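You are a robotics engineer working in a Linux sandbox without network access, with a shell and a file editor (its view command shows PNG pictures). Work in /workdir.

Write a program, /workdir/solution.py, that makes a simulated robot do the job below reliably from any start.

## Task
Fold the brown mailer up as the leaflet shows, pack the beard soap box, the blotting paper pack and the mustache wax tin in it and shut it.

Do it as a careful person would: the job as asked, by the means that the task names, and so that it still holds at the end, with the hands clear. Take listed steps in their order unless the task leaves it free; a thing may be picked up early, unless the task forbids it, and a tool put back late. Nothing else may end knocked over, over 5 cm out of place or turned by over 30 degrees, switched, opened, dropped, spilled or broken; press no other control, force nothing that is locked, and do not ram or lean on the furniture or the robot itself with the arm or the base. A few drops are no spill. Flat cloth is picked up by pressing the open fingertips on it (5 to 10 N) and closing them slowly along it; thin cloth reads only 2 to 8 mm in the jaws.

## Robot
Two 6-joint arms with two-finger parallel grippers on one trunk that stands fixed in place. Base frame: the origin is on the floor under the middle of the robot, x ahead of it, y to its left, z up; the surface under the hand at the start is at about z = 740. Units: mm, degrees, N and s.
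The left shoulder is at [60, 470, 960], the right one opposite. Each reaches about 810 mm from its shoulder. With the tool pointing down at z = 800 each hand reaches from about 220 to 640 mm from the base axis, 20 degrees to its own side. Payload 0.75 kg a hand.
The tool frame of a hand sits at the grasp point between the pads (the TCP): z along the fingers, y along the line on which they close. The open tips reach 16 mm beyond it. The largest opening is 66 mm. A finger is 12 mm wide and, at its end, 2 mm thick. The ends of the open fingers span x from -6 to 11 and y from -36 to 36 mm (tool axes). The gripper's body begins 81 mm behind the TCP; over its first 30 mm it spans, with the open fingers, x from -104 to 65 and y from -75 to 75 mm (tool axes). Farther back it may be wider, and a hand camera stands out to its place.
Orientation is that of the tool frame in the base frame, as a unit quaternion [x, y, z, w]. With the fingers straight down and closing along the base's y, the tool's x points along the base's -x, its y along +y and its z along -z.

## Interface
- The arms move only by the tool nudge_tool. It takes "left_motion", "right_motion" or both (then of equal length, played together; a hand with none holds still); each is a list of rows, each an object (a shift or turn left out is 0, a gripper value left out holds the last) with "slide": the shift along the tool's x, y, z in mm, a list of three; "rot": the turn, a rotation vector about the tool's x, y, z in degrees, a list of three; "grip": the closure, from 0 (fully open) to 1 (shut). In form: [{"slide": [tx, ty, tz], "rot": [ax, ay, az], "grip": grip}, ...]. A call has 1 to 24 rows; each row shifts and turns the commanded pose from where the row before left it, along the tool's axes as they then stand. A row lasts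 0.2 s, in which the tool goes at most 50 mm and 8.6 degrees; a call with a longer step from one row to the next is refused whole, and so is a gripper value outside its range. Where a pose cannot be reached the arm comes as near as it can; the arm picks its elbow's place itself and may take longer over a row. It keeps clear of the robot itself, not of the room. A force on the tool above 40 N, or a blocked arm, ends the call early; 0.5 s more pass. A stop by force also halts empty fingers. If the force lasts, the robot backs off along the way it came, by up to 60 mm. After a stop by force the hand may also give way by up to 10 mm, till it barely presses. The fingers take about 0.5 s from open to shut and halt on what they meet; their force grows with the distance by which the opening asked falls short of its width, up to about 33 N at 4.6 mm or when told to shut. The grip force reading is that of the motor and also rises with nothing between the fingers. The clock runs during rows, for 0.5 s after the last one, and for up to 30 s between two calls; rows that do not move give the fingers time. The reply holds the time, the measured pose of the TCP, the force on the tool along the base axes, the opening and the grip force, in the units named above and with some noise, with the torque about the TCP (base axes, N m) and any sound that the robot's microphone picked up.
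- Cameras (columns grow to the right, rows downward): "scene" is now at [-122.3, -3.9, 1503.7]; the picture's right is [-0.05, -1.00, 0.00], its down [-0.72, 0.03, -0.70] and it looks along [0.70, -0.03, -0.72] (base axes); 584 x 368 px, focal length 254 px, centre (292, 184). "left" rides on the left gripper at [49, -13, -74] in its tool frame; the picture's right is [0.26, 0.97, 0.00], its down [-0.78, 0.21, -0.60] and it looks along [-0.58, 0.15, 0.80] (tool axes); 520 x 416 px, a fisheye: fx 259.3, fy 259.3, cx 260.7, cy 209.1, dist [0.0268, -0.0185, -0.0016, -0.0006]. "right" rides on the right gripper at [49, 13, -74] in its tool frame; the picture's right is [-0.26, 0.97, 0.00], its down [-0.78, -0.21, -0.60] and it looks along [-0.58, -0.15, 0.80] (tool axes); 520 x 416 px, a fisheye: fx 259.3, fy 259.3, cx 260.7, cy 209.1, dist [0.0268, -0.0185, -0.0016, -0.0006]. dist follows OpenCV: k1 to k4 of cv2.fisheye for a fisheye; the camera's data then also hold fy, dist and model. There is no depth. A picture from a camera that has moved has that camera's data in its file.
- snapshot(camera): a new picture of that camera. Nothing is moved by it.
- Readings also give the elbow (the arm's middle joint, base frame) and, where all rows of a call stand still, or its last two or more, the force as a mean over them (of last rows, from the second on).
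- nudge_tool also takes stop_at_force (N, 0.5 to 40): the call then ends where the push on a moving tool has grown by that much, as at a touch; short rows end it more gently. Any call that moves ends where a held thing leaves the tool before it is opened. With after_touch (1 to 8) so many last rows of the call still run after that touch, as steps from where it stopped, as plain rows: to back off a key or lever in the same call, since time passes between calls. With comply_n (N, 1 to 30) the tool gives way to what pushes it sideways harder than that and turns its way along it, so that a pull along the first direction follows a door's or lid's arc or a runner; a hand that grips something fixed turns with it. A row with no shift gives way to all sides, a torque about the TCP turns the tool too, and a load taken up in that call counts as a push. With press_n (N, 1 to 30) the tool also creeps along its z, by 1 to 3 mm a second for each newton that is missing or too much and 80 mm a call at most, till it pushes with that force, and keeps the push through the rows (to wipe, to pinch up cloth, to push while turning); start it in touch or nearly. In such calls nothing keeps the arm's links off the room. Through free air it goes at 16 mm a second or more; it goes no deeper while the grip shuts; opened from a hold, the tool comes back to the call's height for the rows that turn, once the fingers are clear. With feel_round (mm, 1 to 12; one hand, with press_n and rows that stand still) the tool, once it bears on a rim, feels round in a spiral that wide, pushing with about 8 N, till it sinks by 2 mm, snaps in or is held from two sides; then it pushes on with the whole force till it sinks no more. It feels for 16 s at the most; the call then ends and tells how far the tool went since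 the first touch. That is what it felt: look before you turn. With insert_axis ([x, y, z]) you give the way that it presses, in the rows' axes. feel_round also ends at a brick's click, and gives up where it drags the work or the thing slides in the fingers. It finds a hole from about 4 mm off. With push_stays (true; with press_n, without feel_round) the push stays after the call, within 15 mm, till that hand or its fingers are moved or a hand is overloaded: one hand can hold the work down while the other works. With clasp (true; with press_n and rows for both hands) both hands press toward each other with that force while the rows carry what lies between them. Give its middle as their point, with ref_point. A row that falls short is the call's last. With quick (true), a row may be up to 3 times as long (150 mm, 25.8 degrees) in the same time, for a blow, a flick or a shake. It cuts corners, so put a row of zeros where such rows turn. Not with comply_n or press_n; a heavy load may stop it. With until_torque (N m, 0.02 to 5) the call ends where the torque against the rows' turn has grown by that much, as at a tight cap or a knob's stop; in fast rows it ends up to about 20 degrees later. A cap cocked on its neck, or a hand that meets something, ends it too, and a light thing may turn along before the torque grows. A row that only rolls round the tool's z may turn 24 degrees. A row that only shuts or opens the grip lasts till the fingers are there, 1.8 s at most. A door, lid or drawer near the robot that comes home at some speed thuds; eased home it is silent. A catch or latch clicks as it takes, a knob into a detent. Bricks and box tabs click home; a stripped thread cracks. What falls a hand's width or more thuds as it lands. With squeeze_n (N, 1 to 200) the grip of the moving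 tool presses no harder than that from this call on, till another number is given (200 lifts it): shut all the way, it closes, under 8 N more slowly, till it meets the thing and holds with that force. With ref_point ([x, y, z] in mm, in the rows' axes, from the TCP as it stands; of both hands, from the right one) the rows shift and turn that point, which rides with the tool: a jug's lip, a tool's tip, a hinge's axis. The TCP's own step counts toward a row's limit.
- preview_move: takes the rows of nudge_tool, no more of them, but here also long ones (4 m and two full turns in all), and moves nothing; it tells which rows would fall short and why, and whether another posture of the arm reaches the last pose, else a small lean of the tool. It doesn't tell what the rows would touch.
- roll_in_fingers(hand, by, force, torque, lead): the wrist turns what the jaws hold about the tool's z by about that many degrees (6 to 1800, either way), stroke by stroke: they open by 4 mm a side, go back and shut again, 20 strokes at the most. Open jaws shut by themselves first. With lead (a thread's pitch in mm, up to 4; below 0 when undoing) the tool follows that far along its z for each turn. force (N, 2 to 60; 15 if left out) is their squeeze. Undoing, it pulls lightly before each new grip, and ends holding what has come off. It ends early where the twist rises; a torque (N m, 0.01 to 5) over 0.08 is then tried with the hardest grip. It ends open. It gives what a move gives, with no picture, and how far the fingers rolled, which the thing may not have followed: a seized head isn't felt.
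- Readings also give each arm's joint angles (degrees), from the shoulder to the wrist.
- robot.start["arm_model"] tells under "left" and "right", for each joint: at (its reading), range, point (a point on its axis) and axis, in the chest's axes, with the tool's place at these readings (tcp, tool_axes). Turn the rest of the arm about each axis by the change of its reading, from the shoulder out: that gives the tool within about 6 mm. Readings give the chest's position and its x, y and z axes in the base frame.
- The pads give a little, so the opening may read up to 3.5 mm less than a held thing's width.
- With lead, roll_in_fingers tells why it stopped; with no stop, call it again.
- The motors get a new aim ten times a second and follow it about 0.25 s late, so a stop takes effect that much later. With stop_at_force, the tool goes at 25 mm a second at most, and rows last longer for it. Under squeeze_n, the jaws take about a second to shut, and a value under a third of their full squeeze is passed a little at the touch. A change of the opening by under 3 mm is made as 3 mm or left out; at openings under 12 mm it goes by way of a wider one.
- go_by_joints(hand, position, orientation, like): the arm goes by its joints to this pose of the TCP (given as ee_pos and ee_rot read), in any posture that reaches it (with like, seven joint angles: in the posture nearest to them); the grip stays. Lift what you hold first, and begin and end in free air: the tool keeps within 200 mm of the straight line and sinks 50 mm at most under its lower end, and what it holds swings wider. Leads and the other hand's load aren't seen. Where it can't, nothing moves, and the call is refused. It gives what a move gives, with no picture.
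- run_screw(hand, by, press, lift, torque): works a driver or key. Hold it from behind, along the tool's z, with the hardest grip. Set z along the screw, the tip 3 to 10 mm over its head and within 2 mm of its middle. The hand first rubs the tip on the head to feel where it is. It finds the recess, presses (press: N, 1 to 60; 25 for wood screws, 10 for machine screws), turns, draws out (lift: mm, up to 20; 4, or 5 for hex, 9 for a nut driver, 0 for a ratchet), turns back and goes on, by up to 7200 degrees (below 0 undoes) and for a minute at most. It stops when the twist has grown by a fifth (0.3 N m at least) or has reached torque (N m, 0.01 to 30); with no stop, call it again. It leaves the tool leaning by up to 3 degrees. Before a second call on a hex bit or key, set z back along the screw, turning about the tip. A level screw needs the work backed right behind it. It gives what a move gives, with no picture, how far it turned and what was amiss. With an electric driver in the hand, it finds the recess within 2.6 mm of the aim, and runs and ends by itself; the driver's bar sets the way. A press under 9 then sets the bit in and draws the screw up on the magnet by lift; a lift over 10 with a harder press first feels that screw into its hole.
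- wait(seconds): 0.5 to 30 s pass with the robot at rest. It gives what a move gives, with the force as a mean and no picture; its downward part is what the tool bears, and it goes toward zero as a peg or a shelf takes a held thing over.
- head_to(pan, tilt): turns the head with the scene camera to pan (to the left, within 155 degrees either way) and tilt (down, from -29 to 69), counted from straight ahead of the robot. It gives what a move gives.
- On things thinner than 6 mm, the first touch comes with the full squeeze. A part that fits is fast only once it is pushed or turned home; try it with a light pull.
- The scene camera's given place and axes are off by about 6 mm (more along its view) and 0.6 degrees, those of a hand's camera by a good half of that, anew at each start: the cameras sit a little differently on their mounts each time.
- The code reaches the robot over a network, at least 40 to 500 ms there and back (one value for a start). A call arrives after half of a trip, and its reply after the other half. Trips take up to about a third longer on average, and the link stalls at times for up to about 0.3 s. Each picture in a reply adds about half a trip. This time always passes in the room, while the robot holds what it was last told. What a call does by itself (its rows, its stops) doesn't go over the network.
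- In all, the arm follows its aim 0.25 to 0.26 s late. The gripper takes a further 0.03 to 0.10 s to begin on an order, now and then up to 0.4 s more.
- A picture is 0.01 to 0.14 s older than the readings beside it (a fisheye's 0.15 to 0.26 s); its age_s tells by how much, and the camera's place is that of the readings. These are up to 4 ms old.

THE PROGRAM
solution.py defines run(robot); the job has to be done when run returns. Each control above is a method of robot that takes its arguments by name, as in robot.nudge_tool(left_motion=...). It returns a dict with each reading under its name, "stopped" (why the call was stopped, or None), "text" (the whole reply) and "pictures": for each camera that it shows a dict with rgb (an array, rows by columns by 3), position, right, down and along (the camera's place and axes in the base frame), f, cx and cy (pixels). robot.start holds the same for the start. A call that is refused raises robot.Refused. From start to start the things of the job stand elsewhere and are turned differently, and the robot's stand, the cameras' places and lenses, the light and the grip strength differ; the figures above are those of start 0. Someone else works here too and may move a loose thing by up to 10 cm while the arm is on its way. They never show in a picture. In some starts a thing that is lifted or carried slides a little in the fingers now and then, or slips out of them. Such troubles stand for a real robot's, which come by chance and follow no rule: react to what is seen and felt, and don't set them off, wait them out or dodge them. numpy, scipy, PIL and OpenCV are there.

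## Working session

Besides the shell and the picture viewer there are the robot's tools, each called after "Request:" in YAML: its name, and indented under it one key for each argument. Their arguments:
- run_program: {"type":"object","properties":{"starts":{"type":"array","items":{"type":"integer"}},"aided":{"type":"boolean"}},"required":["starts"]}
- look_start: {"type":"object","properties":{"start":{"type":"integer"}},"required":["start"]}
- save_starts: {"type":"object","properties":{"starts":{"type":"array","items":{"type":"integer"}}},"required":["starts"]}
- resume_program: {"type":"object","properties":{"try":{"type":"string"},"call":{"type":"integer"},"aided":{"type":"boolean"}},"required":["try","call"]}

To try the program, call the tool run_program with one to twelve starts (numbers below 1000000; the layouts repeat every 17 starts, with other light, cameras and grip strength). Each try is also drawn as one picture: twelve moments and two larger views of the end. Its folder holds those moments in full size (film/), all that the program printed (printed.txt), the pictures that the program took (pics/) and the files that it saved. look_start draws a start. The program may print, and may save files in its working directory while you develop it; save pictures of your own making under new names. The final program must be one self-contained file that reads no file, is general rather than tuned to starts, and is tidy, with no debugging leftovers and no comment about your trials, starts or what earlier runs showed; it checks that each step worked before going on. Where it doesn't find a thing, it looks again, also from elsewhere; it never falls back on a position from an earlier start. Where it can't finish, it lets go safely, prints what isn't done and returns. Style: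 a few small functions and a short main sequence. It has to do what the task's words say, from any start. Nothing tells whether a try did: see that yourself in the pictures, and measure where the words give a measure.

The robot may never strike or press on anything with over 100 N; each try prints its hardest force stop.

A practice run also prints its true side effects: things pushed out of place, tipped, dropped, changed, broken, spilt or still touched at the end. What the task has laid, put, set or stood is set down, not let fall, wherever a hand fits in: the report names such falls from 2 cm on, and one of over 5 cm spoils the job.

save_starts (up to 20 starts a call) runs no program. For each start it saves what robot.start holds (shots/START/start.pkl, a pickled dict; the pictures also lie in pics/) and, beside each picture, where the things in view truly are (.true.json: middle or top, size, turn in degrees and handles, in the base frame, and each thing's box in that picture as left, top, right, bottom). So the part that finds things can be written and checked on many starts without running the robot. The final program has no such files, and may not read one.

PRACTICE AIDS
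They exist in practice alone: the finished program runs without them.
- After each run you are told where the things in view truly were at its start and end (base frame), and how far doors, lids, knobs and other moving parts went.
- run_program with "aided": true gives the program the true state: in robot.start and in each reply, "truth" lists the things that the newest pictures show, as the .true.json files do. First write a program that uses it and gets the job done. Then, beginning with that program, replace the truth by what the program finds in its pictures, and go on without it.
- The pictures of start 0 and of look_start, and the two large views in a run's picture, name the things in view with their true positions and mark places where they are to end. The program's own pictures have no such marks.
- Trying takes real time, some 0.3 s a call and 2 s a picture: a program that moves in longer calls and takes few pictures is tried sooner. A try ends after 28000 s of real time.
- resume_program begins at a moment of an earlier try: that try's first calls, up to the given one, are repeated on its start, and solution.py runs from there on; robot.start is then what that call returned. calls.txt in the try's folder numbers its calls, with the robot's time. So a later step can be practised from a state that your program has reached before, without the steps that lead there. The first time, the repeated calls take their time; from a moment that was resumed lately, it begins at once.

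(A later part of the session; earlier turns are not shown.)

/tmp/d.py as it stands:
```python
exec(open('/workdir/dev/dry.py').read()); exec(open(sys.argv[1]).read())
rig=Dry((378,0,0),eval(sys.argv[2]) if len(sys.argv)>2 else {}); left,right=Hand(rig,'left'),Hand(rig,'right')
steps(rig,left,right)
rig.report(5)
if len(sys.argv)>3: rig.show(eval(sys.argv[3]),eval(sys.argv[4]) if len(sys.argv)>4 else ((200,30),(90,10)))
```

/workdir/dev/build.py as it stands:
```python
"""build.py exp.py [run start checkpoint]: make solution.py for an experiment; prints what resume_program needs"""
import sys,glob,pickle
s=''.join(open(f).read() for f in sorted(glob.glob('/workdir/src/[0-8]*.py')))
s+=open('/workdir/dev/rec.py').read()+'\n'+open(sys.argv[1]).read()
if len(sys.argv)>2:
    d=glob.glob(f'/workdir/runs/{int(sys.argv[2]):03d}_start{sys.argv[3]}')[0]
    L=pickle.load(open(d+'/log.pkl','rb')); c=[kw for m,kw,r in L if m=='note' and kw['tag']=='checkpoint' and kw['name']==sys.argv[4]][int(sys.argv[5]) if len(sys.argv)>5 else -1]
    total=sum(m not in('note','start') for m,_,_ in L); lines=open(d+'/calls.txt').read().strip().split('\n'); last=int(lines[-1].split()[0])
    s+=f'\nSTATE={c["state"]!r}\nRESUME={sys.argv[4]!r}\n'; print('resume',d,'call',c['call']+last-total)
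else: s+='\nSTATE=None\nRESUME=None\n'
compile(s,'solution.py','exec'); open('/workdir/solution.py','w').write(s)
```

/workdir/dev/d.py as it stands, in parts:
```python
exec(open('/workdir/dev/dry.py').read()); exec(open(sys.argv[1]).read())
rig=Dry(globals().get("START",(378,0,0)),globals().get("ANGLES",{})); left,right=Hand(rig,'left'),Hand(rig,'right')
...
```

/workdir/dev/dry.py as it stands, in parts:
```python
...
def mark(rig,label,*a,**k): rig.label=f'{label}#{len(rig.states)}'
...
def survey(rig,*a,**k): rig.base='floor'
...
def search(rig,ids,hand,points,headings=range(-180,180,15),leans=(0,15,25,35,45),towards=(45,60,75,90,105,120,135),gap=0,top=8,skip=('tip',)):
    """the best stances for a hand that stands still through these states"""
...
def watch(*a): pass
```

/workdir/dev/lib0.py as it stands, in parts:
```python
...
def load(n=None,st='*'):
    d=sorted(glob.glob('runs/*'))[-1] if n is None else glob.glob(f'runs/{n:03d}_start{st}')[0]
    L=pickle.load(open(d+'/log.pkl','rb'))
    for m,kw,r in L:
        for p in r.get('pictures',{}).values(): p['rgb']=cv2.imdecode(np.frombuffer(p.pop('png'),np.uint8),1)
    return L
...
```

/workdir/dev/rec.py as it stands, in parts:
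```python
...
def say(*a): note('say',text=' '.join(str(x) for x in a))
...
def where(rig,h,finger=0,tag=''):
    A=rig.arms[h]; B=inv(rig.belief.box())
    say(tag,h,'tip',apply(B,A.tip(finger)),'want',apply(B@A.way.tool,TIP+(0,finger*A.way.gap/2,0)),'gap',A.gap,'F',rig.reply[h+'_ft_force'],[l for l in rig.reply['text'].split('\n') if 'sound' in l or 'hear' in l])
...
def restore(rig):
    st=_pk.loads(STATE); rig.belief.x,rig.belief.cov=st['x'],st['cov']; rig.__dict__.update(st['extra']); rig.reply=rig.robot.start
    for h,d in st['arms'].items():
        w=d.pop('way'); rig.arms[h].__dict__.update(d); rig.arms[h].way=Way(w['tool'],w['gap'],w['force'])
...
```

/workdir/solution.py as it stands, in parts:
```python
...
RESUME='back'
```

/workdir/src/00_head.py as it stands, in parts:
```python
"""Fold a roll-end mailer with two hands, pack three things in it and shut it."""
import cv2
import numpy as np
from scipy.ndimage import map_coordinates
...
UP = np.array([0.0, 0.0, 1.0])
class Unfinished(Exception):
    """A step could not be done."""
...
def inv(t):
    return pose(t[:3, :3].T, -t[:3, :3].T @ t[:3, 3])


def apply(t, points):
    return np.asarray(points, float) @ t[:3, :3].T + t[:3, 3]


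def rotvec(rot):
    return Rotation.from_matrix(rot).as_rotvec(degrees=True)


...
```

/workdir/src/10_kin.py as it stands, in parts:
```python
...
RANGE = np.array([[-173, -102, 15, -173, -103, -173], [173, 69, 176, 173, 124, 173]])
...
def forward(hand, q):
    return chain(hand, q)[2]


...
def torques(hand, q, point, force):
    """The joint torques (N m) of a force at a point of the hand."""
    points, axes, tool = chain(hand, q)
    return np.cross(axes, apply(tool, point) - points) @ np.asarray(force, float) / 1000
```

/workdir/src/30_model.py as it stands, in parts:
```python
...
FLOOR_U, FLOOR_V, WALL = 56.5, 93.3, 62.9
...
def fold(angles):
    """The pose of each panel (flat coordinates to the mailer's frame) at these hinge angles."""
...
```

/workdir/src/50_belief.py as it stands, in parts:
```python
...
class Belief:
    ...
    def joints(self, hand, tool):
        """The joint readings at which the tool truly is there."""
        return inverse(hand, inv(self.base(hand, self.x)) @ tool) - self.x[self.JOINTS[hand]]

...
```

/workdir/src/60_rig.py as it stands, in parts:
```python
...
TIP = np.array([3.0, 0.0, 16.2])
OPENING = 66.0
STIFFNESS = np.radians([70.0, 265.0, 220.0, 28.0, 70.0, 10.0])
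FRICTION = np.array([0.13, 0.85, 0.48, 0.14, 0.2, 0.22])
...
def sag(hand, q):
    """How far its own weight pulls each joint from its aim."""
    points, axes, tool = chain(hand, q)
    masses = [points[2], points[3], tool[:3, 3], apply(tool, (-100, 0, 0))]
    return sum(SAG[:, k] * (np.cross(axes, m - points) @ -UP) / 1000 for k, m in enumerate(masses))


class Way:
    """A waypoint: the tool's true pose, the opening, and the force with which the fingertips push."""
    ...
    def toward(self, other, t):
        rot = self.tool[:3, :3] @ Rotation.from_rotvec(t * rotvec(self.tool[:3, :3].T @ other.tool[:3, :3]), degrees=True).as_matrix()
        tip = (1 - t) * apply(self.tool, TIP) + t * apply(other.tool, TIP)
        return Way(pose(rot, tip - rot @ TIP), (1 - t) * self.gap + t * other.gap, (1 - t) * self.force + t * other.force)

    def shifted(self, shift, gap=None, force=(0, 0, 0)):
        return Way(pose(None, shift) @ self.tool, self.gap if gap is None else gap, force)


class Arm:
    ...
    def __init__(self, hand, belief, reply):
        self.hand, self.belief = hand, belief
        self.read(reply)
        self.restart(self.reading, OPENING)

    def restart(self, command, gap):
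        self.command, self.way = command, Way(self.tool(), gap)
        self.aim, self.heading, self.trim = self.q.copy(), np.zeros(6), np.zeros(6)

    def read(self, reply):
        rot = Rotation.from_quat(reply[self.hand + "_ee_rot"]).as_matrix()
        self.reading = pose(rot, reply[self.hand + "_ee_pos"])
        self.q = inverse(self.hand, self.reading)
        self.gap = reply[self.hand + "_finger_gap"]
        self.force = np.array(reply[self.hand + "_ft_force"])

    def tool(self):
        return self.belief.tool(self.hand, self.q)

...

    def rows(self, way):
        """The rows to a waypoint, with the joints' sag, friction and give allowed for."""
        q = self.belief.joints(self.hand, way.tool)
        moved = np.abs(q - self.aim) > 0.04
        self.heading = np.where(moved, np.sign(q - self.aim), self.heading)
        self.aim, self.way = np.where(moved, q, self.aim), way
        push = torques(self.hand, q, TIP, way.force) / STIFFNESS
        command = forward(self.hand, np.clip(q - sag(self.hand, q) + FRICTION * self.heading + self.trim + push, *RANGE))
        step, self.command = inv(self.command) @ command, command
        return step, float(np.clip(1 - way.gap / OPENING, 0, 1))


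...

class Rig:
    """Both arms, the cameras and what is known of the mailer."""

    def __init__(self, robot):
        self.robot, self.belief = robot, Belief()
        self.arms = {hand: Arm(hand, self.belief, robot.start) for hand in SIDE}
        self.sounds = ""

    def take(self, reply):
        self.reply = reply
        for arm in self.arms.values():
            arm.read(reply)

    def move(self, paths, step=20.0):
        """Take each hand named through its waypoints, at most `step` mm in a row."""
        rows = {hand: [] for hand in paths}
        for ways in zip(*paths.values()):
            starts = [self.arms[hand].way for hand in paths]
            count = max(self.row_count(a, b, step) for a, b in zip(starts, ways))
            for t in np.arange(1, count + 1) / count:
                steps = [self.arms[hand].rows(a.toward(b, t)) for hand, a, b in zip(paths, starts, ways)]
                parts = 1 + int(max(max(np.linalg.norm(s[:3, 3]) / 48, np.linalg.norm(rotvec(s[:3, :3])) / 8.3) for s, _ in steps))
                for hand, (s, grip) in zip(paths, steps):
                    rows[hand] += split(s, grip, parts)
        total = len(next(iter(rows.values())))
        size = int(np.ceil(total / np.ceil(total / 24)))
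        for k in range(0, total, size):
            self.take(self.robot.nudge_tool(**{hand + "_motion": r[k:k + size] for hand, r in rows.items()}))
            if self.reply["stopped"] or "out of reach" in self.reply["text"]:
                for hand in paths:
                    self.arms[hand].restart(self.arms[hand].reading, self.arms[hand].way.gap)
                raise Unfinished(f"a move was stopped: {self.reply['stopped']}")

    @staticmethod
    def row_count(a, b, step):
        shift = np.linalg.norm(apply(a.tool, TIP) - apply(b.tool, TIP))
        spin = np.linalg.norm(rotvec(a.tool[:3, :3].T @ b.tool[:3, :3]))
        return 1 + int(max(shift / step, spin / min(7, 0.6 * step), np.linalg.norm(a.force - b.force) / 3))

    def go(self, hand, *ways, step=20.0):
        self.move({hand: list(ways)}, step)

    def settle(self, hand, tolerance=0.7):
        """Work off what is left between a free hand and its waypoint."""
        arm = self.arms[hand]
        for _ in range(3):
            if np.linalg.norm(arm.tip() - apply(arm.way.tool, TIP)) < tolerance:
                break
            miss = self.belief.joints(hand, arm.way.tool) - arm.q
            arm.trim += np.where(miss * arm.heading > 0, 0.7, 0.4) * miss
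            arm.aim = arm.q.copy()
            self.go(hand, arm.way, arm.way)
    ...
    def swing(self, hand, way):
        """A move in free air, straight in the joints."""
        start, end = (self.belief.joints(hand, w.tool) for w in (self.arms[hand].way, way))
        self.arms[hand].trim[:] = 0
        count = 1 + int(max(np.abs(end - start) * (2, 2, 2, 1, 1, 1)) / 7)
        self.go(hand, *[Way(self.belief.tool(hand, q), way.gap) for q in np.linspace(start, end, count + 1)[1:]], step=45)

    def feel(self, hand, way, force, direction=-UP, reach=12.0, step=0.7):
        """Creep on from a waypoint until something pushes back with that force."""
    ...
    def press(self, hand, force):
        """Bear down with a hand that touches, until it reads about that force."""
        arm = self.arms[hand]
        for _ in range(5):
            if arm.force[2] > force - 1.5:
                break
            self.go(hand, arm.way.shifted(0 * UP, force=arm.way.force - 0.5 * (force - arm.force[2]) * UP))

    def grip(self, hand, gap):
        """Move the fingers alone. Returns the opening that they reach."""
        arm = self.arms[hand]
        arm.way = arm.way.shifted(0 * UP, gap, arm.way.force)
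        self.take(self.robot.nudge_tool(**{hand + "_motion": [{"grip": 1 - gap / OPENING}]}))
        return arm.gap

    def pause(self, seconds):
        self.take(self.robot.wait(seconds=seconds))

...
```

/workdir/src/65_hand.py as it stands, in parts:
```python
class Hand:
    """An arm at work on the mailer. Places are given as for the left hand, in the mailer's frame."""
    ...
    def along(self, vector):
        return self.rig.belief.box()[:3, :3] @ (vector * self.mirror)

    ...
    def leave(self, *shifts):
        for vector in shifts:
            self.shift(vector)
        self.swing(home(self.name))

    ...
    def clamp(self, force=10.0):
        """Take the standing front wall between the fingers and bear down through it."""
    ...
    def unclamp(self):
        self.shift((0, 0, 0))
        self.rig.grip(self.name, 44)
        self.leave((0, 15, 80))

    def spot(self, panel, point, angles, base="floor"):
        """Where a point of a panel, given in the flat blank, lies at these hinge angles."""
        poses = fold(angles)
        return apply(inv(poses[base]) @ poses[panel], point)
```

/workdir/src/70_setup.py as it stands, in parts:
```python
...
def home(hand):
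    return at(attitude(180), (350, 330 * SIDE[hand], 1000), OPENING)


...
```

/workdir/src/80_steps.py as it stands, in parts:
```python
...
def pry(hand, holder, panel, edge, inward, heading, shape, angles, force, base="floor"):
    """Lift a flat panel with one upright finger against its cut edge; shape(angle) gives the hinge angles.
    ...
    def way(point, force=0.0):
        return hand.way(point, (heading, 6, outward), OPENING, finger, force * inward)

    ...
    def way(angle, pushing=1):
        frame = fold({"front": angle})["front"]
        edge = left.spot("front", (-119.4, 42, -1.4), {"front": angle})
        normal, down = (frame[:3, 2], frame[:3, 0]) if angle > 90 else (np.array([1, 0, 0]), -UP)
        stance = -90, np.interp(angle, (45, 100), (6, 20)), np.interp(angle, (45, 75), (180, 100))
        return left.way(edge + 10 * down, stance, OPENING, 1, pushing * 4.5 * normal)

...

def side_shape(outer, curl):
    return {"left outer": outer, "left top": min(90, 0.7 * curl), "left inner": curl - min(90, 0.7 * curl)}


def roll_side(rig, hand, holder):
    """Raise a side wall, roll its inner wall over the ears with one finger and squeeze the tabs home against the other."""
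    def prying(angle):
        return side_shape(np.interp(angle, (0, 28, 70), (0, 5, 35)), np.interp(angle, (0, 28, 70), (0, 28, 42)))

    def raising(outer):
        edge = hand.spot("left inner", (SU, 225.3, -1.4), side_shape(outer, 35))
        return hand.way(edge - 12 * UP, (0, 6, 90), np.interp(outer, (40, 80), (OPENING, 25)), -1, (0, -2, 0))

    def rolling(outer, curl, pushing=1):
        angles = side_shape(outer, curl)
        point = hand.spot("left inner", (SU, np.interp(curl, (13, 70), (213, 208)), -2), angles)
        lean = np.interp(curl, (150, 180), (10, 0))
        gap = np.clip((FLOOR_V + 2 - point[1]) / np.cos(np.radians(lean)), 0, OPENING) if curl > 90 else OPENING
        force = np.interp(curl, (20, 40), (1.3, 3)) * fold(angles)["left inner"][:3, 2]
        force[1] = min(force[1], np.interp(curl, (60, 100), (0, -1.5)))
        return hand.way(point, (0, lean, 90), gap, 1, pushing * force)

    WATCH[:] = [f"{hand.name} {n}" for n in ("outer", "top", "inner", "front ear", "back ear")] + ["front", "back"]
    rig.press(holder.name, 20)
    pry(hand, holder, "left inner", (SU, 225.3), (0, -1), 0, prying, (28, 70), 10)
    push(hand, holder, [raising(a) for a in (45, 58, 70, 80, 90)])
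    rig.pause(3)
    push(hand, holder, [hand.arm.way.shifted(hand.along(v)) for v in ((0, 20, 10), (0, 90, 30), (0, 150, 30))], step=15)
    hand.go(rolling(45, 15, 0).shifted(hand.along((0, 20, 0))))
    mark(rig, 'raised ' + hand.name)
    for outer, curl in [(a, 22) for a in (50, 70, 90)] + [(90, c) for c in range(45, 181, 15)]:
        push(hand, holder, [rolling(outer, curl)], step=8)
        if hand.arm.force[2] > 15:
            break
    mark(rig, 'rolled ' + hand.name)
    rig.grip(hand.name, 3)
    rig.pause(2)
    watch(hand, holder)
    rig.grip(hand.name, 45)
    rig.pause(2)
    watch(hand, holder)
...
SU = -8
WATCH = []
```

```bash
cd /workdir; python3 - <<'E'
import re
p='src/60_rig.py'; s=open(p).read()
a=s.index('    def rows(self, way):'); b=s.index('class Rig:')
s=s[:a]+'''    def plan(self, way):
        """The command for a waypoint, with the joints' sag, friction and give allowed for."""
        q = self.belief.joints(self.hand, way.tool)
        moved = np.abs(q - self.aim) > 0.04
        self.heading = np.where(moved, np.sign(q - self.aim), self.heading)
        self.aim, self.way = np.where(moved, q, self.aim), way
        push = torques(self.hand, q, TIP, way.force) / STIFFNESS
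        command = forward(self.hand, np.clip(q - sag(self.hand, q) + FRICTION * self.heading + self.trim + push, *RANGE))
        return command, float(np.clip(1 - way.gap / OPENING, 0, 1))


def split(step, grip, count):
    """One step as so many rows."""
    spin, rows = rotvec(step[:3, :3]) / count, []
    for k in range(count):
        slide = Rotation.from_rotvec(-k * spin, degrees=True).apply(step[:3, 3] / count)
        rows.append({"slide": slide.tolist(), "rot": spin.tolist(), "grip": grip})
    return rows


'''+s[b:]
a=s.index('    def move(self, paths'); b=s.index('    @staticmethod\n    def row_count')
s=s[:a]+'''    def move(self, paths, step=20.0):
        """Take each hand named through its waypoints, at most `step` mm in a row."""
        plan = []
        for ways in zip(*paths.values()):
            starts = [self.arms[hand].way for hand in paths]
            count = max(self.row_count(a, b, step) for a, b in zip(starts, ways))
            for t in np.arange(1, count + 1) / count:
                plan.append({hand: self.arms[hand].plan(a.toward(b, t)) for hand, a, b in zip(paths, starts, ways)})
        for _ in range(4):
            plan = self.play(plan)
            if not plan:
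                return
        raise Unfinished("a move was stopped again and again")

    def play(self, plan):
        """Send commands as rows. Returns those that are left when a thing has slid off the fingers."""
        rows, origin = {hand: [] for hand in plan[0]}, []
        for k, commands in enumerate(plan):
            steps = {hand: inv(self.arms[hand].command) @ command for hand, (command, _) in commands.items()}
            parts = 1 + int(max(max(np.linalg.norm(s[:3, 3]) / 48, np.linalg.norm(rotvec(s[:3, :3])) / 8.3) for s in steps.values()))
            origin += [k] * parts
            for hand, (self.arms[hand].command, grip) in commands.items():
                rows[hand] += split(steps[hand], grip, parts)
        size = int(np.ceil(len(origin) / np.ceil(len(origin) / 24)))
        for k in range(0, len(origin), size):
            self.take(self.robot.nudge_tool(**{hand + "_motion": r[k:k + size] for hand, r in rows.items()}))
            stop = self.reply["stopped"] or "out of reach" * ("out of reach" in self.reply["text"])
            if "left the tool" in stop:
                for hand in rows:
                    self.arms[hand].command = self.arms[hand].reading
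                return plan[origin[k + int(re.search(r"row (\\d+)", stop).group(1)) - 1]:]
            if stop:
                for hand in rows:
                    self.arms[hand].restart(self.arms[hand].reading, self.arms[hand].way.gap)
                raise Unfinished(f"a move was stopped: {stop}")
        return []

'''+s[b:]
s=s.replace('''            for hand, (self.arms[hand].command, grip) in commands.items():
                rows[hand] += split(steps[hand], grip, parts)''','''            for hand, (command, grip) in commands.items():
                rows[hand] += split(steps[hand], grip, parts)
                self.arms[hand].command = command''')
open(p,'w').write(s)
p='src/00_head.py'; s=open(p).read()
s=s.replace('import cv2\n','import re\n\nimport cv2\n'); open(p,'w').write(s)

p='src/80_steps.py'; s=open(p).read()
a=s.index('def side_shape'); b=s.index('SU = -8')
s=s[:a]+'''def side_shape(outer, curl):
    top = np.interp(curl, (0, 25, 115, 180), (0, 5, 90, 90))
    return {"left outer": outer, "left top": top, "left inner": curl - top}


def rolling(hand, outer, curl, reach, pushing=1):
    """A fingertip on the inner wall, so far from its crease; the other finger comes up to the outer wall."""
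    angles = side_shape(outer, curl)
    point = hand.spot("left inner", (SU, 163.1 + reach, -2), angles)
    lean = np.interp(curl, (150, 180), (10, 0))
    gap = np.clip((FLOOR_V + 2 - point[1]) / np.cos(np.radians(lean)), 0, OPENING) if curl > 120 else OPENING
    force = np.interp(curl, (20, 35), (0.4, 1)) * 150 / (reach + 5) * fold(angles)["left inner"][:3, 2]
    force[1] = min(force[1], np.interp(curl, (60, 100), (0, -1.5)))
    return hand.way(point, (0, lean, 90), gap, 1, pushing * force)


def raise_side(rig, hand, holder):
    def prying(angle):
        curl = np.interp(angle, (0, 28, 70), (0, 28, 42))
        return {"left outer": np.interp(angle, (0, 28, 70), (0, 5, 35)), "left top": 0.3 * curl, "left inner": 0.7 * curl}

    def raising(outer):
        edge = hand.spot("left inner", (SU, 225.3, -1.4), {"left outer": outer, "left top": 10, "left inner": 28})
        return hand.way(edge - 12 * UP, (0, 6, 90), np.interp(outer, (40, 80), (OPENING, 25)), -1, (0, -2, 0))

    WATCH[:] = [f"{hand.name} {n}" for n in ("outer", "top", "inner", "front ear", "back ear")] + ["front", "back"]
    rig.press(holder.name, 20)
    pry(hand, holder, "left inner", (SU, 225.3), (0, -1), 0, prying, (22, 70), 10)
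    push(hand, holder, [raising(a) for a in (45, 58, 70, 80, 90)])
    rig.pause(3)
    push(hand, holder, [hand.arm.way.shifted(hand.along(v)) for v in ((0, 20, 10), (0, 90, 30), (0, 150, 30))], step=15)
    hand.go(rolling(hand, 45, 15, 50, 0).shifted(hand.along((0, 20, 0))))
    mark(rig, 'raised ' + hand.name)


def roll_side(rig, hand, holder):
    """Roll the inner wall over the ears, pushing close to the creases first so that the wall's top bends too."""
    WATCH[:] = [f"{hand.name} {n}" for n in ("outer", "top", "inner", "front ear", "back ear")] + ["front", "back"]
    stages = [(a, 22, 50) for a in (50, 70, 90)] + [(90, 25, 17)]
    stages += [(90, c, np.interp(c, (100, 150), (17, 45))) for c in (40, 55, 70, 85, 100, 115, 130, 145, 160, 170, 180)]
    for stage in stages:
        push(hand, holder, [rolling(hand, *stage)], step=8)
        if hand.arm.force[2] > 20:
            break
    mark(rig, 'rolled ' + hand.name)
    rig.grip(hand.name, 3)
    rig.pause(2)
    watch(hand, holder)
    rig.grip(hand.name, 45)
    rig.pause(2)
    watch(hand, holder)
    hand.leave((0, 0, 100))
    holder.unclamp()
    survey(rig)
    mark(rig, 'side ' + hand.name)


'''+s[b:]
open(p,'w').write(s)
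E
cat > dev/e17.py <<'E'
START=(363,-28,0); ANGLES={'back':88,'front':90,'left front ear':89,'right front ear':97,'left back ear':90,'right back ear':89}
def steps(rig,left,right):
    if RESUME is None: right.clamp(); raise_side(rig,left,right)
    roll_side(rig,left,right); left.clamp(); survey(rig); raise_side(rig,right,left); roll_side(rig,right,left)
def main(robot):
    rig=Rig(robot); restore(rig); left,right=Hand(rig,'left'),Hand(rig,'right')
    steps(rig,left,right)
E
cat dev/d.py; grep -n "RESUME" dev/d.py || sed -i 's/^exec(open(sys.argv\[1\])/RESUME=None; exec(open(sys.argv[1])/' dev/d.py; dev/de dev/e17.py
```

```text
exec(open('/workdir/dev/dry.py').read()); exec(open(sys.argv[1]).read())
rig=Dry(globals().get("START",(378,0,0)),globals().get("ANGLES",{})); left,right=Hand(rig,'left'),Hand(rig,'right')
steps(rig,left,right)
rig.report(5)
if len(sys.argv)>2: rig.show(eval(sys.argv[2]),eval(sys.argv[3]) if len(sys.argv)>3 else ((200,30),(90,10)))Traceback (most recent call last):
  File "/workdir/dev/d.py", line 3, in <module>
    steps(rig,left,right)
    ~~~~~^^^^^^^^^^^^^^^^
  File "<string>", line 3, in steps
NameError: name 'RESUME' is not defined
```

```bash
cd /workdir; sed -i '1s/; exec(open(sys.argv/; RESUME=None; exec(open(sys.argv/' dev/d.py; dev/de dev/e17.py; python3 dev/build.py dev/e17.py 35 15 "raised left"
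```

```text
 [0-164] l: reach 462 j2 31 roll 0..7 bend 38..80 twist -142..22 r: reach 422 j2 30 roll 0..24 bend 30..80 twist 28..131
pry left inner#165 [165-207] l: reach 533 j2 39 roll 4..11 bend 45..68 twist -148..-125 r: reach 412 j2 30 roll 24..24 bend 30..30 twist 124..124
     l:f+/other+25 2@178, r:eye/other+25 1@178, 
raised left#208 [208-245] l: reach 502 j2 43 roll 0..11 bend 46..57 twist -147..-126 r: reach 412 j2 30 roll 24..24 bend 30..30 twist 124..124
     l:eye/Lwing 3@243, l:rail/other+25 -0@245, r:eye/other+25 -2@245, 
rolled left#246 [246-364] l: reach 515 j2 43 roll 0..0 bend 57..81 twist -126..26 r: reach 414 j2 30 roll 0..24 bend 30..81 twist 26..129
     l:eye/Lwing 3@246, l:rail/other+25 -2@248, r:eye/other+25 -4@249
side left#365 [365-534] l: reach 467 j2 36 roll 0..19 bend 35..80 twist 28..139 r: reach 422 j2 26 roll 0..9 bend 34..80 twist -150..22
pry left inner#535 [535-577] l: reach 458 j2 36 roll 19..19 bend 35..35 twist 133..133 r: reach 488 j2 30 roll 4..12 bend 43..61 twist -157..-130
     l:eye/other+25 1@548, r:f-/other+25 1@548, 
raised right#578 [578-615] l: reach 458 j2 36 roll 19..19 bend 35..35 twist 133..133 r: reach 458 j2 36 roll 0..12 bend 41..52 twist -155..-130
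     r:eye/Rwing 3@613, l:eye/other+25 -2@615, r:rail/other+25 -3@615, 
rolled right#616 [616-737] l: reach 458 j2 36 roll 0..19 bend 35..81 twist 26..137 r: reach 472 j2 36 roll 0..0 bend 51..81 twist -130..26
     l:eye/other+25 -3@620, r:eye/Rwing 3@616, r:rail/other+25 -3@620
resume /workdir/runs/035_start15 call 402
```

Request:
resume_program:
  try: "035_start15"
  call: 402
  aided: true

```text
start 15: the program ran to its end; ended at 908 s after 105 calls; force stops 0; side effects: none; picture: runs/036_start15/film.png
truly, at the start (base frame, mm): brown mailer middle [318.0, -7.0, 741.0], turned -86.0 degrees; beard soap box middle [407.0, 363.0, 750.0], turned -117.0 degrees; brown mailer inside top [322.0, -7.0, 743.0], turned -86.0 degrees; blotting paper pack middle [553.0, 312.0, 749.0], turned 105.0 degrees; mustache wax tin middle [384.0, -289.0, 749.0], turned -163.0 degrees; brown mailer left inner wall middle [305.0, 186.0, 741.0], turned to 0.0 degrees (shut 90.0, open 0.0); brown mailer left wall top middle [307.0, 152.0, 741.0], turned to 0.0 degrees (shut 90.0, open 0.0); brown mailer right front ear middle [239.0, -128.0, 741.0], turned to -0.0 degrees (shut 90.0, open 0.0); brown mailer right outer wall middle [326.0, -132.0, 741.0], turned to -0.0 degrees (shut 90.0, open 0.0); brown mailer left back ear middle [397.0, 113.0, 741.0], turned to 0.0 degrees (shut 90.0, open 0.0); brown mailer front wall middle [230.0, -13.0, 741.0], turned to 0.0 degrees (shut 90.0, open 0.0); brown mailer left outer wall middle [309.0, 117.0, 741.0], turned to -0.0 degrees (shut 90.0, open 0.0); brown mailer right wall top middle [328.0, -167.0, 741.0], turned to 0.0 degrees (shut 90.0, open 0.0); brown mailer right inner wall middle [331.0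, -201.0, 741.0], turned to 0.0 degrees (shut 90.0, open 0.0); brown mailer right back ear middle [412.0, -116.0, 741.0], turned to 0.0 degrees (shut 90.0, open 0.0); brown mailer left lid wing middle [485.0, 109.0, 741.0], turned to 0.0 degrees (shut 90.0, open 0.0)
truly, at the end (base frame, mm): brown mailer middle [362.0, -27.0, 741.0], turned -90.0 degrees; beard soap box middle [407.0, 363.0, 750.0], turned -117.0 degrees; brown mailer inside top [366.0, -27.0, 743.0], turned -90.0 degrees; blotting paper pack middle [553.0, 312.0, 749.0], turned 105.0 degrees; mustache wax tin middle [371.0, -284.0, 749.0], turned -151.0 degrees; brown mailer right lid wing middle [427.0, -132.0, 860.0], turned to -0.8 degrees (shut 90.0, open 0.0); brown mailer right wall top middle [362.0, -158.0, 794.0], turned to 56.4 degrees (shut 90.0, open 0.0); brown mailer right inner wall middle [362.0, -132.0, 815.0], turned to 37.6 degrees (shut 90.0, open 0.0); brown mailer left lid wing middle [426.0, 79.0, 860.0], turned to 1.0 degrees (shut 90.0, open 0.0); brown mailer left inner wall middle [362.0, 88.0, 813.0], turned to 36.3 degrees (shut 90.0, open 0.0); brown mailer left wall top middle [362.0, 111.0, 789.0], turned to 56.0 degrees (shut 90.0, open 0.0); brown mailer right outer wall middle [362.0, -140.0, 766.0], turned to 51.2 degrees (shut 90.0, open 0.0); brown mailer tuck flap middle [432.0, -26.0, 942.0], turned to -0.5 degrees (shut 90.0, open 0.0); brown mailer right front ear middle [330.0, -117.0, 772.0], turned to 89.1 degrees (shut 90.0, open 0.0); brown mailer right back ear middle [396.0, -117.0, 773.0], turned to 87.9 degrees (shut 90.0, open 0.0); brown mailer left outer wall middle [362.0, 90.0, 764.0], turned to 44.0 degrees (shut 90.0, open 0.0)
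truly, parts that move: brown mailer left inner wall turns from 90 (shut) to 0 (open) degrees: 0 at the start, -0.1 to 66.4 on the way, 36.3 at the end; brown mailer left wall top turns from 90 (shut) to 0 (open) degrees: 0 at the start, -1 to 99.3 on the way, 56 at the end; brown mailer right front ear turns from 90 (shut) to 0 (open) degrees: -0 at the start, -40.4 to 165.2 on the way, 89.1 at the end; brown mailer right outer wall turns from 90 (shut) to 0 (open) degrees: -0 at the start, -0 to 90.6 on the way, 51.2 at the end; brown mailer left back ear turns from 90 (shut) to 0 (open) degrees: 0 at the start, -14.5 to 156.1 on the way, 88.9 at the end; brown mailer front wall turns from 90 (shut) to 0 (open) degrees: 0 at the start, 0 to 94.5 on the way, 89.6 at the end; brown mailer left outer wall turns from 90 (shut) to 0 (open) degrees: -0 at the start, -0 to 90.4 on the way, 44 at the end; brown mailer right wall top turns from 90 (shut) to 0 (open) degrees: 0 at the start, 0 to 98.9 on the way, 56.4 at the end
```

```bash
cd /workdir; dev/ss 2>&1 | cut -c1-150 | sed -n '1,22p;34,56p'
```

```text
/workdir/runs/036_start15
[-1] 51 4 24 89 91 90 88 | want [ -8 188  95] off [-1.2 -2.   2.2] gap 66 F [-3  2  0] [ 0  1 20]
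[-1] 70 3 22 89 91 90 88 | want [ -8 149 110] off [-2.4 -0.8  0.9] gap 66 F [-1  3  0] [ 1  0 20]
[-1] 89 4 22 89 91 90 88 | want [ -8 108 111] off [-2.1 -0.7 -0.1] gap 66 F [-3  3  0] [ 0  0 21]
[-1] 90 8 28 90 91 90 88 | want [ -8 120  80] off [-6.3 -6.2  1.6] gap 66 F [1 0 4] [-1 -2 18]
[-1] 90 14 36 90 91 90 88 | want [ -8 114  78] off [-6.4 -4.1 -0.6] gap 66 F [-1  5  4] [ 0 -4 19]
[-1] 90 28 39 90 91 90 88 | want [ -8 109  74] off [-6.1 -3.9 -2.3] gap 66 F [-2  4  4] [ 0 -1 18]
[-1] 90 41 39 90 91 90 88 | want [ -8 105  70] off [-6.3 -2.8 -2.3] gap 66 F [-3  4  5] [ 1 -1 19]
[-1] 90 59 39 90 91 90 88 | want [ -8 103  64] off [-6.  -1.1 -3.7] gap 66 F [-2  2  5] [ 1  1 19]
[-1] 90 74 38 90 91 90 88 | want [ -8 102  58] off [-5.9 -1.3 -3.7] gap 66 F [-2  2  4] [ 0 -2 20]
[-1] 90 83 34 90 91 90 88 | want [-8 95 48] off [-5.1 -1.8 -1.3] gap 66 F [0 2 3] [ 0 -2 18]
[-1] 90 97 38 90 90 90 88 | want [-8 77 40] off [-3.1  0.9 -1.4] gap 33 F [-1  0  1] [ 1  1 22]
[-1] 90 99 44 90 90 90 88 | want [-8 78 26] off [-4.9 -2.   0.3] gap 35 F [1 0 4] [ 1 -1 20]
[-1] 90 99 59 90 90 90 88 | want [-8 82 20] off [-2.9 -2.3  2.2] gap 26 F [-2  4  4] [ 0  0 18]
[-1] 89 98 63 90 89 90 88 | want [-8 86 18] off [-3.  -4.4  4. ] gap 22 F [-1  2  2] [ 1  0 20]
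[-1] 89 97 64 90 89 90 88 | want [-8 90 18] off [-3.2 -8.1  5.1] gap 22 F [-1  0  2] [ 1  0 19]
[0] T rolled left front 90 back 88 Louter 89 Ltop 97 Linner 64 LfrontE 90 LbackE 89 RfrontE 97 RbackE 89 | box 362 -34 741 -1 0 bel [361.9 -29.5  -0.8
[0] 89 96 66 90 89 90 88 | want [-8 90 18] off [-3.3 -7.9  5.3] gap 22 F [-2  0  4] [ 1  0 19]
[0] 89 93 58 89 89 90 88 | want [-8 90 18] off [-3.  -7.1  4.5] gap 45 F [0 0 2] [ 1  0 20]
[1] shares 0.79
[2] T side left Ltop 56 Linner 36 RfrontE 97 RbackE 89 | box 361 -29 741 0 0 bel [362.8 -28.6  -0.6] F [ 2 -2  0] [2 1 1]
[3] shares 0.87
[6] 52 5 21 - - 90 86 | want [ -8 188  95] off [-0.2 -2.2 -0.8] gap 66 F [-2  4  3] [ 1 -2 21]
[6] 72 3 17 97 - 90 - | want [ -8 149 110] off [-1.6 -1.5 -1.4] gap 66 F [-1  1  0] [ 0  0 21]
[6] 90 4 18 97 90 90 - | want [ -8 108 111] off [-1.5 -0.5 -1.9] gap 66 F [-2  3  0] [ 1  1 22]
[6] 90 9 24 97 90 90 - | want [ -8 120  80] off [-2.9 -5.8 -0.3] gap 66 F [0 1 3] [ 1  2 23]
[6] 91 19 30 97 93 90 - | want [ -8 114  78] off [-3.2 -5.3 -1.7] gap 66 F [-2  4  4] [ 0  2 22]
[6] 91 32 31 97 93 90 - | want [ -8 109  74] off [-3.  -4.5 -2.5] gap 66 F [-2  4  4] [ 1  1 21]
[6] 90 46 31 97 93 90 - | want [ -8 105  70] off [-3.2 -3.3 -2.3] gap 66 F [0 2 5] [ 0  1 21]
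[6] 89 67 30 97 89 90 - | want [ -8 103  64] off [-3.  -1.4 -3.9] gap 66 F [-1  1  5] [ 1 -1 24]
[6] 90 86 28 97 90 90 - | want [ -8 102  58] off [-3.1 -1.5 -4.8] gap 66 F [-1  2  4] [ 0  0 22]
[6] 90 96 25 97 90 90 - | want [-8 95 48] off [-3.  -2.4 -3.3] gap 66 F [-2  1  4] [ 1  0 21]
[6] 88 98 33 89 90 90 - | want [-8 77 40] off [-3.7 -2.9 -1.8] gap 37 F [-2  2  4] [ 1  0 22]
[6] 90 99 46 91 90 90 86 | want [-8 78 26] off [-2.6 -2.6 -1.1] gap 36 F [ 1 -1  3] [ 0  0 21]
[6] 90 99 59 91 90 90 - | want [-8 82 20] off [-2.5 -4.2  0.7] gap 26 F [-3  2  2] [ 0 -1 22]
[6] 89 97 64 90 89 90 - | want [-8 86 18] off [-2.2 -6.2  3. ] gap 22 F [-4  4  7] [ 0 -1 21]
[6] 89 97 64 90 89 90 - | want [-8 90 18] off [ -2.3 -10.    3.9] gap 22 F [-2  2  5] [ 1 -2 21]
[7] T rolled right front 90 Louter 44 Ltop 56 Linner 36 LfrontE 89 LbackE 89 Router 89 Rtop 97 Rinner 65 RfrontE 90 RbackE 89 | box 360 -23 741 -1 0 b
[7] 89 95 67 90 89 90 - | want [-8 90 18] off [-2.2 -9.8  3.9] gap 22 F [-2  3  6] [ 2  0 20]
[7] 88 91 59 89 89 90 - | want [-8 90 18] off [ -2.5 -10.1   4. ] gap 45 F [0 0 0] [ 1 -1 21]
[8] shares 0.9
[9] T side right Louter 44 Ltop 56 Linner 36 Router 51 Rtop 56 Rinner 38 RfrontE 89 RbackE 88 | box 362 -27 741 0 0 bel [361.3 -24.4  -1. ] F [ 2 -1 -
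```

```bash
cd /workdir; cat > dev/e18.py <<'E'
def main(robot):
    rig=Rig(robot); restore(rig); hand,holder=Hand(rig,'left'),Hand(rig,'right')
    WATCH[:] = [f"{hand.name} {n}" for n in ("outer", "top", "inner", "front ear", "back ear")] + ["front", "back"]
    def w(gap,z,v=None): return hand.way(np.array([SU,95.5-gap/2 if v is None else v,z]),(0,0,90),gap)
    def g(): say('grip',rig.reply['left_grip_force'],rig.arms['left'].gap)
    push(hand,holder,[w(32,18),w(38,8),w(38,5)],step=4); g()
    for gap in (30,24,18,12,6):
        push(hand,holder,[w(gap,5,95.5-max(gap,10)/2)]*2); g()
    rig.pause(3); watch(hand,holder); g()
    rig.grip('left',0); rig.pause(3); watch(hand,holder); g()
    mark(rig,'squeezed','scene left')
    rig.grip('left',20); rig.pause(2); watch(hand,holder); g()
    rig.grip('left',45); rig.pause(2); watch(hand,holder); g()
    mark(rig,'opened','scene left')
E
python3 dev/build.py dev/e18.py 36 15 "rolled left"
```

```text
resume /workdir/runs/036_start15 call 418
```

Request:
resume_program:
  try: "036_start15"
  call: 418
  aided: true

```text
start 15: the program ran to its end; ended at 768 s after 18 calls; force stops 0; side effects: worder box front is still touched; worder box left dust is still touched; picture: runs/037_start15/film.png
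truly, at the start (base frame, mm): brown mailer middle [318.0, -7.0, 741.0], turned -86.0 degrees; beard soap box middle [407.0, 363.0, 750.0], turned -117.0 degrees; brown mailer inside top [322.0, -7.0, 743.0], turned -86.0 degrees; blotting paper pack middle [553.0, 312.0, 749.0], turned 105.0 degrees; mustache wax tin middle [384.0, -289.0, 749.0], turned -163.0 degrees; brown mailer left inner wall middle [305.0, 186.0, 741.0], turned to 0.0 degrees (shut 90.0, open 0.0); brown mailer left wall top middle [307.0, 152.0, 741.0], turned to 0.0 degrees (shut 90.0, open 0.0); brown mailer right front ear middle [239.0, -128.0, 741.0], turned to -0.0 degrees (shut 90.0, open 0.0); brown mailer right outer wall middle [326.0, -132.0, 741.0], turned to -0.0 degrees (shut 90.0, open 0.0); brown mailer left back ear middle [397.0, 113.0, 741.0], turned to 0.0 degrees (shut 90.0, open 0.0); brown mailer front wall middle [230.0, -13.0, 741.0], turned to 0.0 degrees (shut 90.0, open 0.0); brown mailer left outer wall middle [309.0, 117.0, 741.0], turned to -0.0 degrees (shut 90.0, open 0.0); brown mailer right wall top middle [328.0, -167.0, 741.0], turned to 0.0 degrees (shut 90.0, open 0.0); brown mailer right inner wall middle [331.0, -201.0, 741.0], turned to 0.0 degrees (shut 90.0, open 0.0); brown mailer right back ear middle [412.0, -116.0, 741.0], turned to 0.0 degrees (shut 90.0, open 0.0); brown mailer left lid wing middle [485.0, 109.0, 741.0], turned to 0.0 degrees (shut 90.0, open 0.0)
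truly, at the end (base frame, mm): brown mailer middle [360.0, -35.0, 742.0], turned -90.0 degrees; beard soap box middle [407.0, 363.0, 750.0], turned -117.0 degrees; brown mailer inside top [364.0, -35.0, 743.0], turned -90.0 degrees; mustache wax tin middle [371.0, -284.0, 749.0], turned -151.0 degrees; brown mailer left inner wall middle [360.0, 51.0, 776.0], turned to 108.8 degrees (shut 90.0, open 0.0); brown mailer left outer wall middle [360.0, 59.0, 773.0], turned to 89.8 degrees (shut 90.0, open 0.0); brown mailer left front ear middle [328.0, 56.0, 772.0], turned to 89.5 degrees (shut 90.0, open 0.0); brown mailer left wall top middle [360.0, 55.0, 806.0], turned to 69.5 degrees (shut 90.0, open 0.0); brown mailer left back ear middle [393.0, 55.0, 773.0], turned to 89.5 degrees (shut 90.0, open 0.0); brown mailer front wall middle [303.0, -35.0, 773.0], turned to 89.8 degrees (shut 90.0, open 0.0); brown mailer right front ear middle [328.0, -121.0, 772.0], turned to 96.9 degrees (shut 90.0, open 0.0); brown mailer right back ear middle [393.0, -125.0, 773.0], turned to 88.7 degrees (shut 90.0, open 0.0); brown mailer back wall middle [418.0, -35.0, 773.0], turned to 87.1 degrees (shut 90.0, open 0.0); brown mailer left lid wing middle [421.0, 70.0, 860.0], turned to 0.9 degrees (shut 90.0, open 0.0); brown mailer right outer wall middle [360.0, -160.0, 742.0], turned to 0.5 degrees (shut 90.0, open 0.0); brown mailer right wall top middle [359.0, -194.0, 742.0], turned to 0.8 degrees (shut 90.0, open 0.0)
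truly, parts that move: brown mailer left inner wall turns from 90 (shut) to 0 (open) degrees: 0 at the start, 0 to 109.5 on the way, 108.8 at the end; brown mailer left wall top turns from 90 (shut) to 0 (open) degrees: 0 at the start, 0 to 99.3 on the way, 69.5 at the end; brown mailer right front ear turns from 90 (shut) to 0 (open) degrees: -0 at the start, -0 to 96.9 on the way, 96.9 at the end; brown mailer right outer wall turns from 90 (shut) to 0 (open) degrees: -0 at the start, -0 to 0.7 on the way, 0.5 at the end; brown mailer left back ear turns from 90 (shut) to 0 (open) degrees: 0 at the start, 0 to 91.3 on the way, 89.5 at the end; brown mailer front wall turns from 90 (shut) to 0 (open) degrees: 0 at the start, 0 to 89.9 on the way, 89.8 at the end; brown mailer left outer wall turns from 90 (shut) to 0 (open) degrees: -0 at the start, -0 to 90.4 on the way, 89.8 at the end; brown mailer right wall top turns from 90 (shut) to 0 (open) degrees: 0 at the start, 0 to 0.8 on the way, 0.8 at the end
```

```bash
cd /workdir; dev/ss 2>&1 | cut -c1-150
```

```text
/workdir/runs/037_start15
[-1] 89 98 56 89 89 90 88 | want [-8 76  5] off [-1.3 -0.5  1. ] gap 39 F [-3  2  0] [ 1  1 20]
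[-1] grip 0.2 38.9
[-1] 89 98 63 90 89 90 88 | want [-8 80  5] off [-2.9 -0.9 -0.6] gap 31 F [ 4 -6 -4] [ 0 -1 21]
[-1] grip 2.0 30.6
[-1] 89 75 97 90 89 90 88 | want [-8 84  5] off [ 0.  -0.8  5.2] gap 24 F [ 0 -1 -2] [ 2  4 11]
[-1] grip 0.2 24.2
[-1] 89 76 95 90 89 90 87 | want [-8 87  5] off [ 3.4 -2.3  7.5] gap 18 F [ 3 -2  1] [ 1  2 10]
[-1] grip 0.2 18.4
[-1] 90 69 110 90 90 90 87 | want [-8 90  5] off [ 4.  -2.2  8.1] gap 12 F [ 2 -3 -1] [ 1  0 14]
[-1] grip 0.7 11.5
[-1] 90 71 109 90 90 90 87 | want [-8 90  5] off [ 4.2 -3.2  8.4] gap 8 F [ 4 -5  0] [ 1  2 10]
[-1] grip 16.2 8.5
[-1] 90 71 109 90 90 90 87 | want [-8 90  5] off [ 3.3 -3.1  8.6] gap 8 F [ 2 -4  0] [ 0  2 11]
[-1] grip 15.7 8.5
[-1] 90 71 109 90 90 90 87 | want [-8 90  5] off [ 2.8 -3.   8.7] gap 8 F [ 1 -4  0] [ 0  1 12]
[-1] grip 16.0 8.5
[1] T squeezed front 90 back 87 Louter 90 Ltop 71 Linner 109 LfrontE 90 LbackE 90 RfrontE 97 RbackE 89 | box 360 -35 742 0 0 bel [361.9 -29.5  -0.8] F
[1] 90 70 109 90 90 90 87 | want [-8 90  5] off [ 2.8 -3.  10.9] gap 20 F [-1 -1 -1] [ 1  1 10]
[1] grip 0.1 19.6
[1] 90 70 109 90 90 90 87 | want [-8 90  5] off [ 3.7 -4.3 11.6] gap 45 F [ 0  0 -1] [ 1  2 11]
[1] grip 0.1 44.6
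[3] T opened front 90 back 87 Louter 90 Ltop 70 Linner 109 LfrontE 90 LbackE 90 RfrontE 97 RbackE 89 | box 360 -35 742 0 0 bel [361.9 -29.5  -0.8] F [
```

```bash
cd /workdir; python3 - <<'E'
exec(open('/workdir/dev/lib.py').read())
np.set_printoptions(precision=2,suppress=True,linewidth=170)
L=load(37,'15')
for m,kw,r in L:
    if m=='note':
        if kw['tag']=='moved': print('   ',kw['h'],'q-qd',(kw['q']-kw['qd']),'qc-q',kw['qc']-kw['q'],'sag',sag(kw['h'],kw['q']))
        continue
    if m=='snapshot': continue
    print(m,{k:(len(v),np.sum([x.get('slide',[0,0,0]) for x in v],0).round(1)) for k,v in kw.items() if 'motion' in k},r['left_ee_pos'],r['right_ee_pos'],r['left_ft_force'][2],r['right_ft_force'][2],r['left_finger_gap'],r.get('stopped'))
    if r['left_finger_gap']<12: break
E
```

```text
start {} [349.9, 51.2, 780.1] [303.6, -75.8, 786.4] 2.3 19.3 21.9 None
nudge_tool {'left_motion': (7, array([ 2.8, 10.3, 14.1])), 'right_motion': (7, array([-1.7,  0.6,  0.1]))} [351.6, 45.2, 762.8] [303.6, -75.8, 786.4] 0.5 20.2 38.9 None
    left q-qd [ 0.1  -0.35  0.49  0.13 -0.41  0.02] qc-q [ 0.03 -0.02 -1.29 -0.16  0.26  0.2 ] sag [ 0.    1.22  0.32 -0.11 -0.05 -0.  ]
    right q-qd [-0.02 -0.56  1.01 -0.87  0.05  0.8 ] qc-q [ 0.1   0.87  1.06 -0.18  0.68 -1.23] sag [ 0.    0.99  0.34 -0.02 -0.07  0.  ]
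nudge_tool {'left_motion': (2, array([  2. ,  -5.2, -11.1])), 'right_motion': (2, array([0., 0., 0.]))} [350.1, 48.9, 761.2] [303.2, -75.6, 786.3] -3.5 21.1 30.6 None
    left q-qd [ 0.23 -0.33  0.81  0.24 -0.84 -0.28] qc-q [-0.36 -1.73 -0.65 -0.27  0.68  0.06] sag [ 0.    1.21  0.32 -0.11 -0.05 -0.  ]
    right q-qd [-0.03 -0.54  1.02 -0.57  0.08  0.22] qc-q [ 0.11  0.84  1.06 -0.48  0.64 -0.66] sag [ 0.    0.99  0.34 -0.02 -0.07  0.  ]
nudge_tool {'left_motion': (2, array([ 0.2, -3.1, -0. ])), 'right_motion': (2, array([0., 0., 0.]))} [350.5, 54.5, 761.4] [303.1, -75.5, 786.3] -0.2 -0.1 24.2 stopped in row 2 (left hand): the held thing left the tool; the commanded pose is now the measured one
nudge_tool {'left_motion': (1, array([  6.6,   6.9, -18. ])), 'right_motion': (1, array([-12.8,  -8.3,   8.2]))} [352.9, 51.9, 767.0] [302.9, -75.9, 786.2] -1.8 11.2 24.2 None
    left q-qd [ 0.05 -0.78  0.38  0.01 -0.09 -0.33] qc-q [-0.18 -1.28 -0.22 -0.04 -0.07  0.11] sag [ 0.    1.2   0.32 -0.11 -0.05 -0.  ]
    right q-qd [-0.01 -0.52  0.97 -0.77  0.27 -0.06] qc-q [ 0.08  0.83  1.1  -0.28  0.46 -0.37] sag [ 0.    0.99  0.34 -0.02 -0.07  0.  ]
nudge_tool {'left_motion': (2, array([ 0.2, -3.1, -0. ])), 'right_motion': (2, array([0., 0., 0.]))} [356.3, 53.5, 769.3] [302.6, -76.4, 786.2] 0.7 9.5 18.4 None
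    left q-qd [-0.21 -0.7  -0.29  0.15  0.18 -0.55] qc-q [ 0.08 -1.35  0.45 -0.18 -0.33  0.33] sag [ 0.    1.2   0.32 -0.11 -0.05 -0.  ]
    right q-qd [ 0.02 -0.53  0.91 -1.1   0.52  0.28] qc-q [ 0.05  0.84  1.16  0.05  0.2  -0.71] sag [ 0.    0.99  0.34 -0.02 -0.07  0.  ]
nudge_tool {'left_motion': (2, array([ 0.2, -3.1, -0. ])), 'right_motion': (2, array([0., 0., 0.]))} [356.9, 56.6, 769.9] [302.9, -77.3, 786.2] -1.1 14.5 11.5 None
```

```bash
cd /workdir; python3 - <<'E'
p='src/60_rig.py'; s=open(p).read()
s=s.replace('''        self.restart(self.reading, OPENING)

    def restart(self, command, gap):
        self.command, self.way = command, Way(self.tool(), gap)
''','''        self.restart(self.resting(), OPENING)

    def resting(self):
        """The command that holds the arm where it is, which is what a stop leaves it with."""
        return forward(self.hand, self.q - sag(self.hand, self.q))

    def restart(self, command, gap):
        self.command, self.way = command, Way(self.tool(), gap)
''')
s=s.replace("self.arms[hand].command = self.arms[hand].reading","self.arms[hand].command = self.arms[hand].resting()")
s=s.replace("self.arms[hand].restart(self.arms[hand].reading, ","self.arms[hand].restart(self.arms[hand].resting(), ")
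open(p,'w').write(s)
p='src/80_steps.py'; s=open(p).read()
s=s.replace("top = np.interp(curl, (0, 25, 115, 180), (0, 5, 90, 90))","top = np.interp(curl, (25, 50, 135), (4, 16, 98))")
s=s.replace('''    lean = np.interp(curl, (150, 180), (10, 0))
    gap = np.clip((FLOOR_V + 2 - point[1]) / np.cos(np.radians(lean)), 0, OPENING) if curl > 120 else OPENING
''','''    lean, gap = np.interp(curl, (135, 155), (10, 0)), np.interp(curl, (135, 155), (OPENING, 50))
''')
a=s.index("    stages += [(90, c, np"); b=s.index('SU = -8')
s=s[:a]+'''    stages += [(90, c, np.interp(c, (110, 156), (17, 58))) for c in (45, 60, 80, 100, 115, 130, 140, 148, 156)]
    for stage in stages:
        push(hand, holder, [rolling(hand, *stage)], step=8)
    mark(rig, 'rolled ' + hand.name)
    rig.grip(hand.name, 0)
    rig.pause(2)
    watch(hand, holder); say('grip', rig.reply[hand.name + '_grip_force'])
    rig.grip(hand.name, 40)
    watch(hand, holder)
    hand.leave((0, 0, 100))
    holder.unclamp()
    survey(rig)
    mark(rig, 'side ' + hand.name)


def seat_side(rig, hand):
    """Bear on the top of a side wall until its tabs are home."""
    WATCH[:] = [f"{hand.name} {n}" for n in ("outer", "top", "inner", "front ear", "back ear")] + ["front", "back"]
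    way = hand.way(np.array([0, 87, 72]), (-90, 10, 90), 30)
    hand.swing(way.shifted(50 * UP))
    hand.go(way.shifted(4 * UP))
    rig.settle(hand.name)
    rig.feel(hand.name, way, 3.0)
    for force in (8, 12, 16, 20, 24, 28, 32):
        rig.press(hand.name, force)
        watch(hand, hand)
    rig.pause(3)
    watch(hand, hand)
    hand.leave((0, 0, 60))
    survey(rig)
    mark(rig, 'seated ' + hand.name)


'''+s[b:]
open(p,'w').write(s)
E
cat > dev/e17.py <<'E'
START=(363,-28,0); ANGLES={'back':88,'front':90,'left front ear':89,'right front ear':97,'left back ear':90,'right back ear':89}
def steps(rig,left,right):
    if RESUME is None: right.clamp(); raise_side(rig,left,right)
    roll_side(rig,left,right); seat_side(rig,left); left.clamp(); survey(rig); raise_side(rig,right,left); roll_side(rig,right,left); seat_side(rig,right)
def main(robot):
    rig=Rig(robot); restore(rig); left,right=Hand(rig,'left'),Hand(rig,'right')
    steps(rig,left,right)
E
dev/de dev/e17.py;  python3 dev/build.py dev/e17.py 35 15 "raised left"
```

```text
resume /workdir/runs/035_start15 call 402Traceback (most recent call last):
  File "/workdir/dev/d.py", line 3, in <module>
    steps(rig,left,right)
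    ~~~~~^^^^^^^^^^^^^^^^
  File "<string>", line 4, in steps
  File "/workdir/src/80_steps.py", line 249, in roll_side
    watch(hand, holder); say('grip', rig.reply[hand.name + '_grip_force'])
                                     ~~~~~~~~~^^^^^^^^^^^^^^^^^^^^^^^^^^^
KeyError: 'left_grip_force'
```

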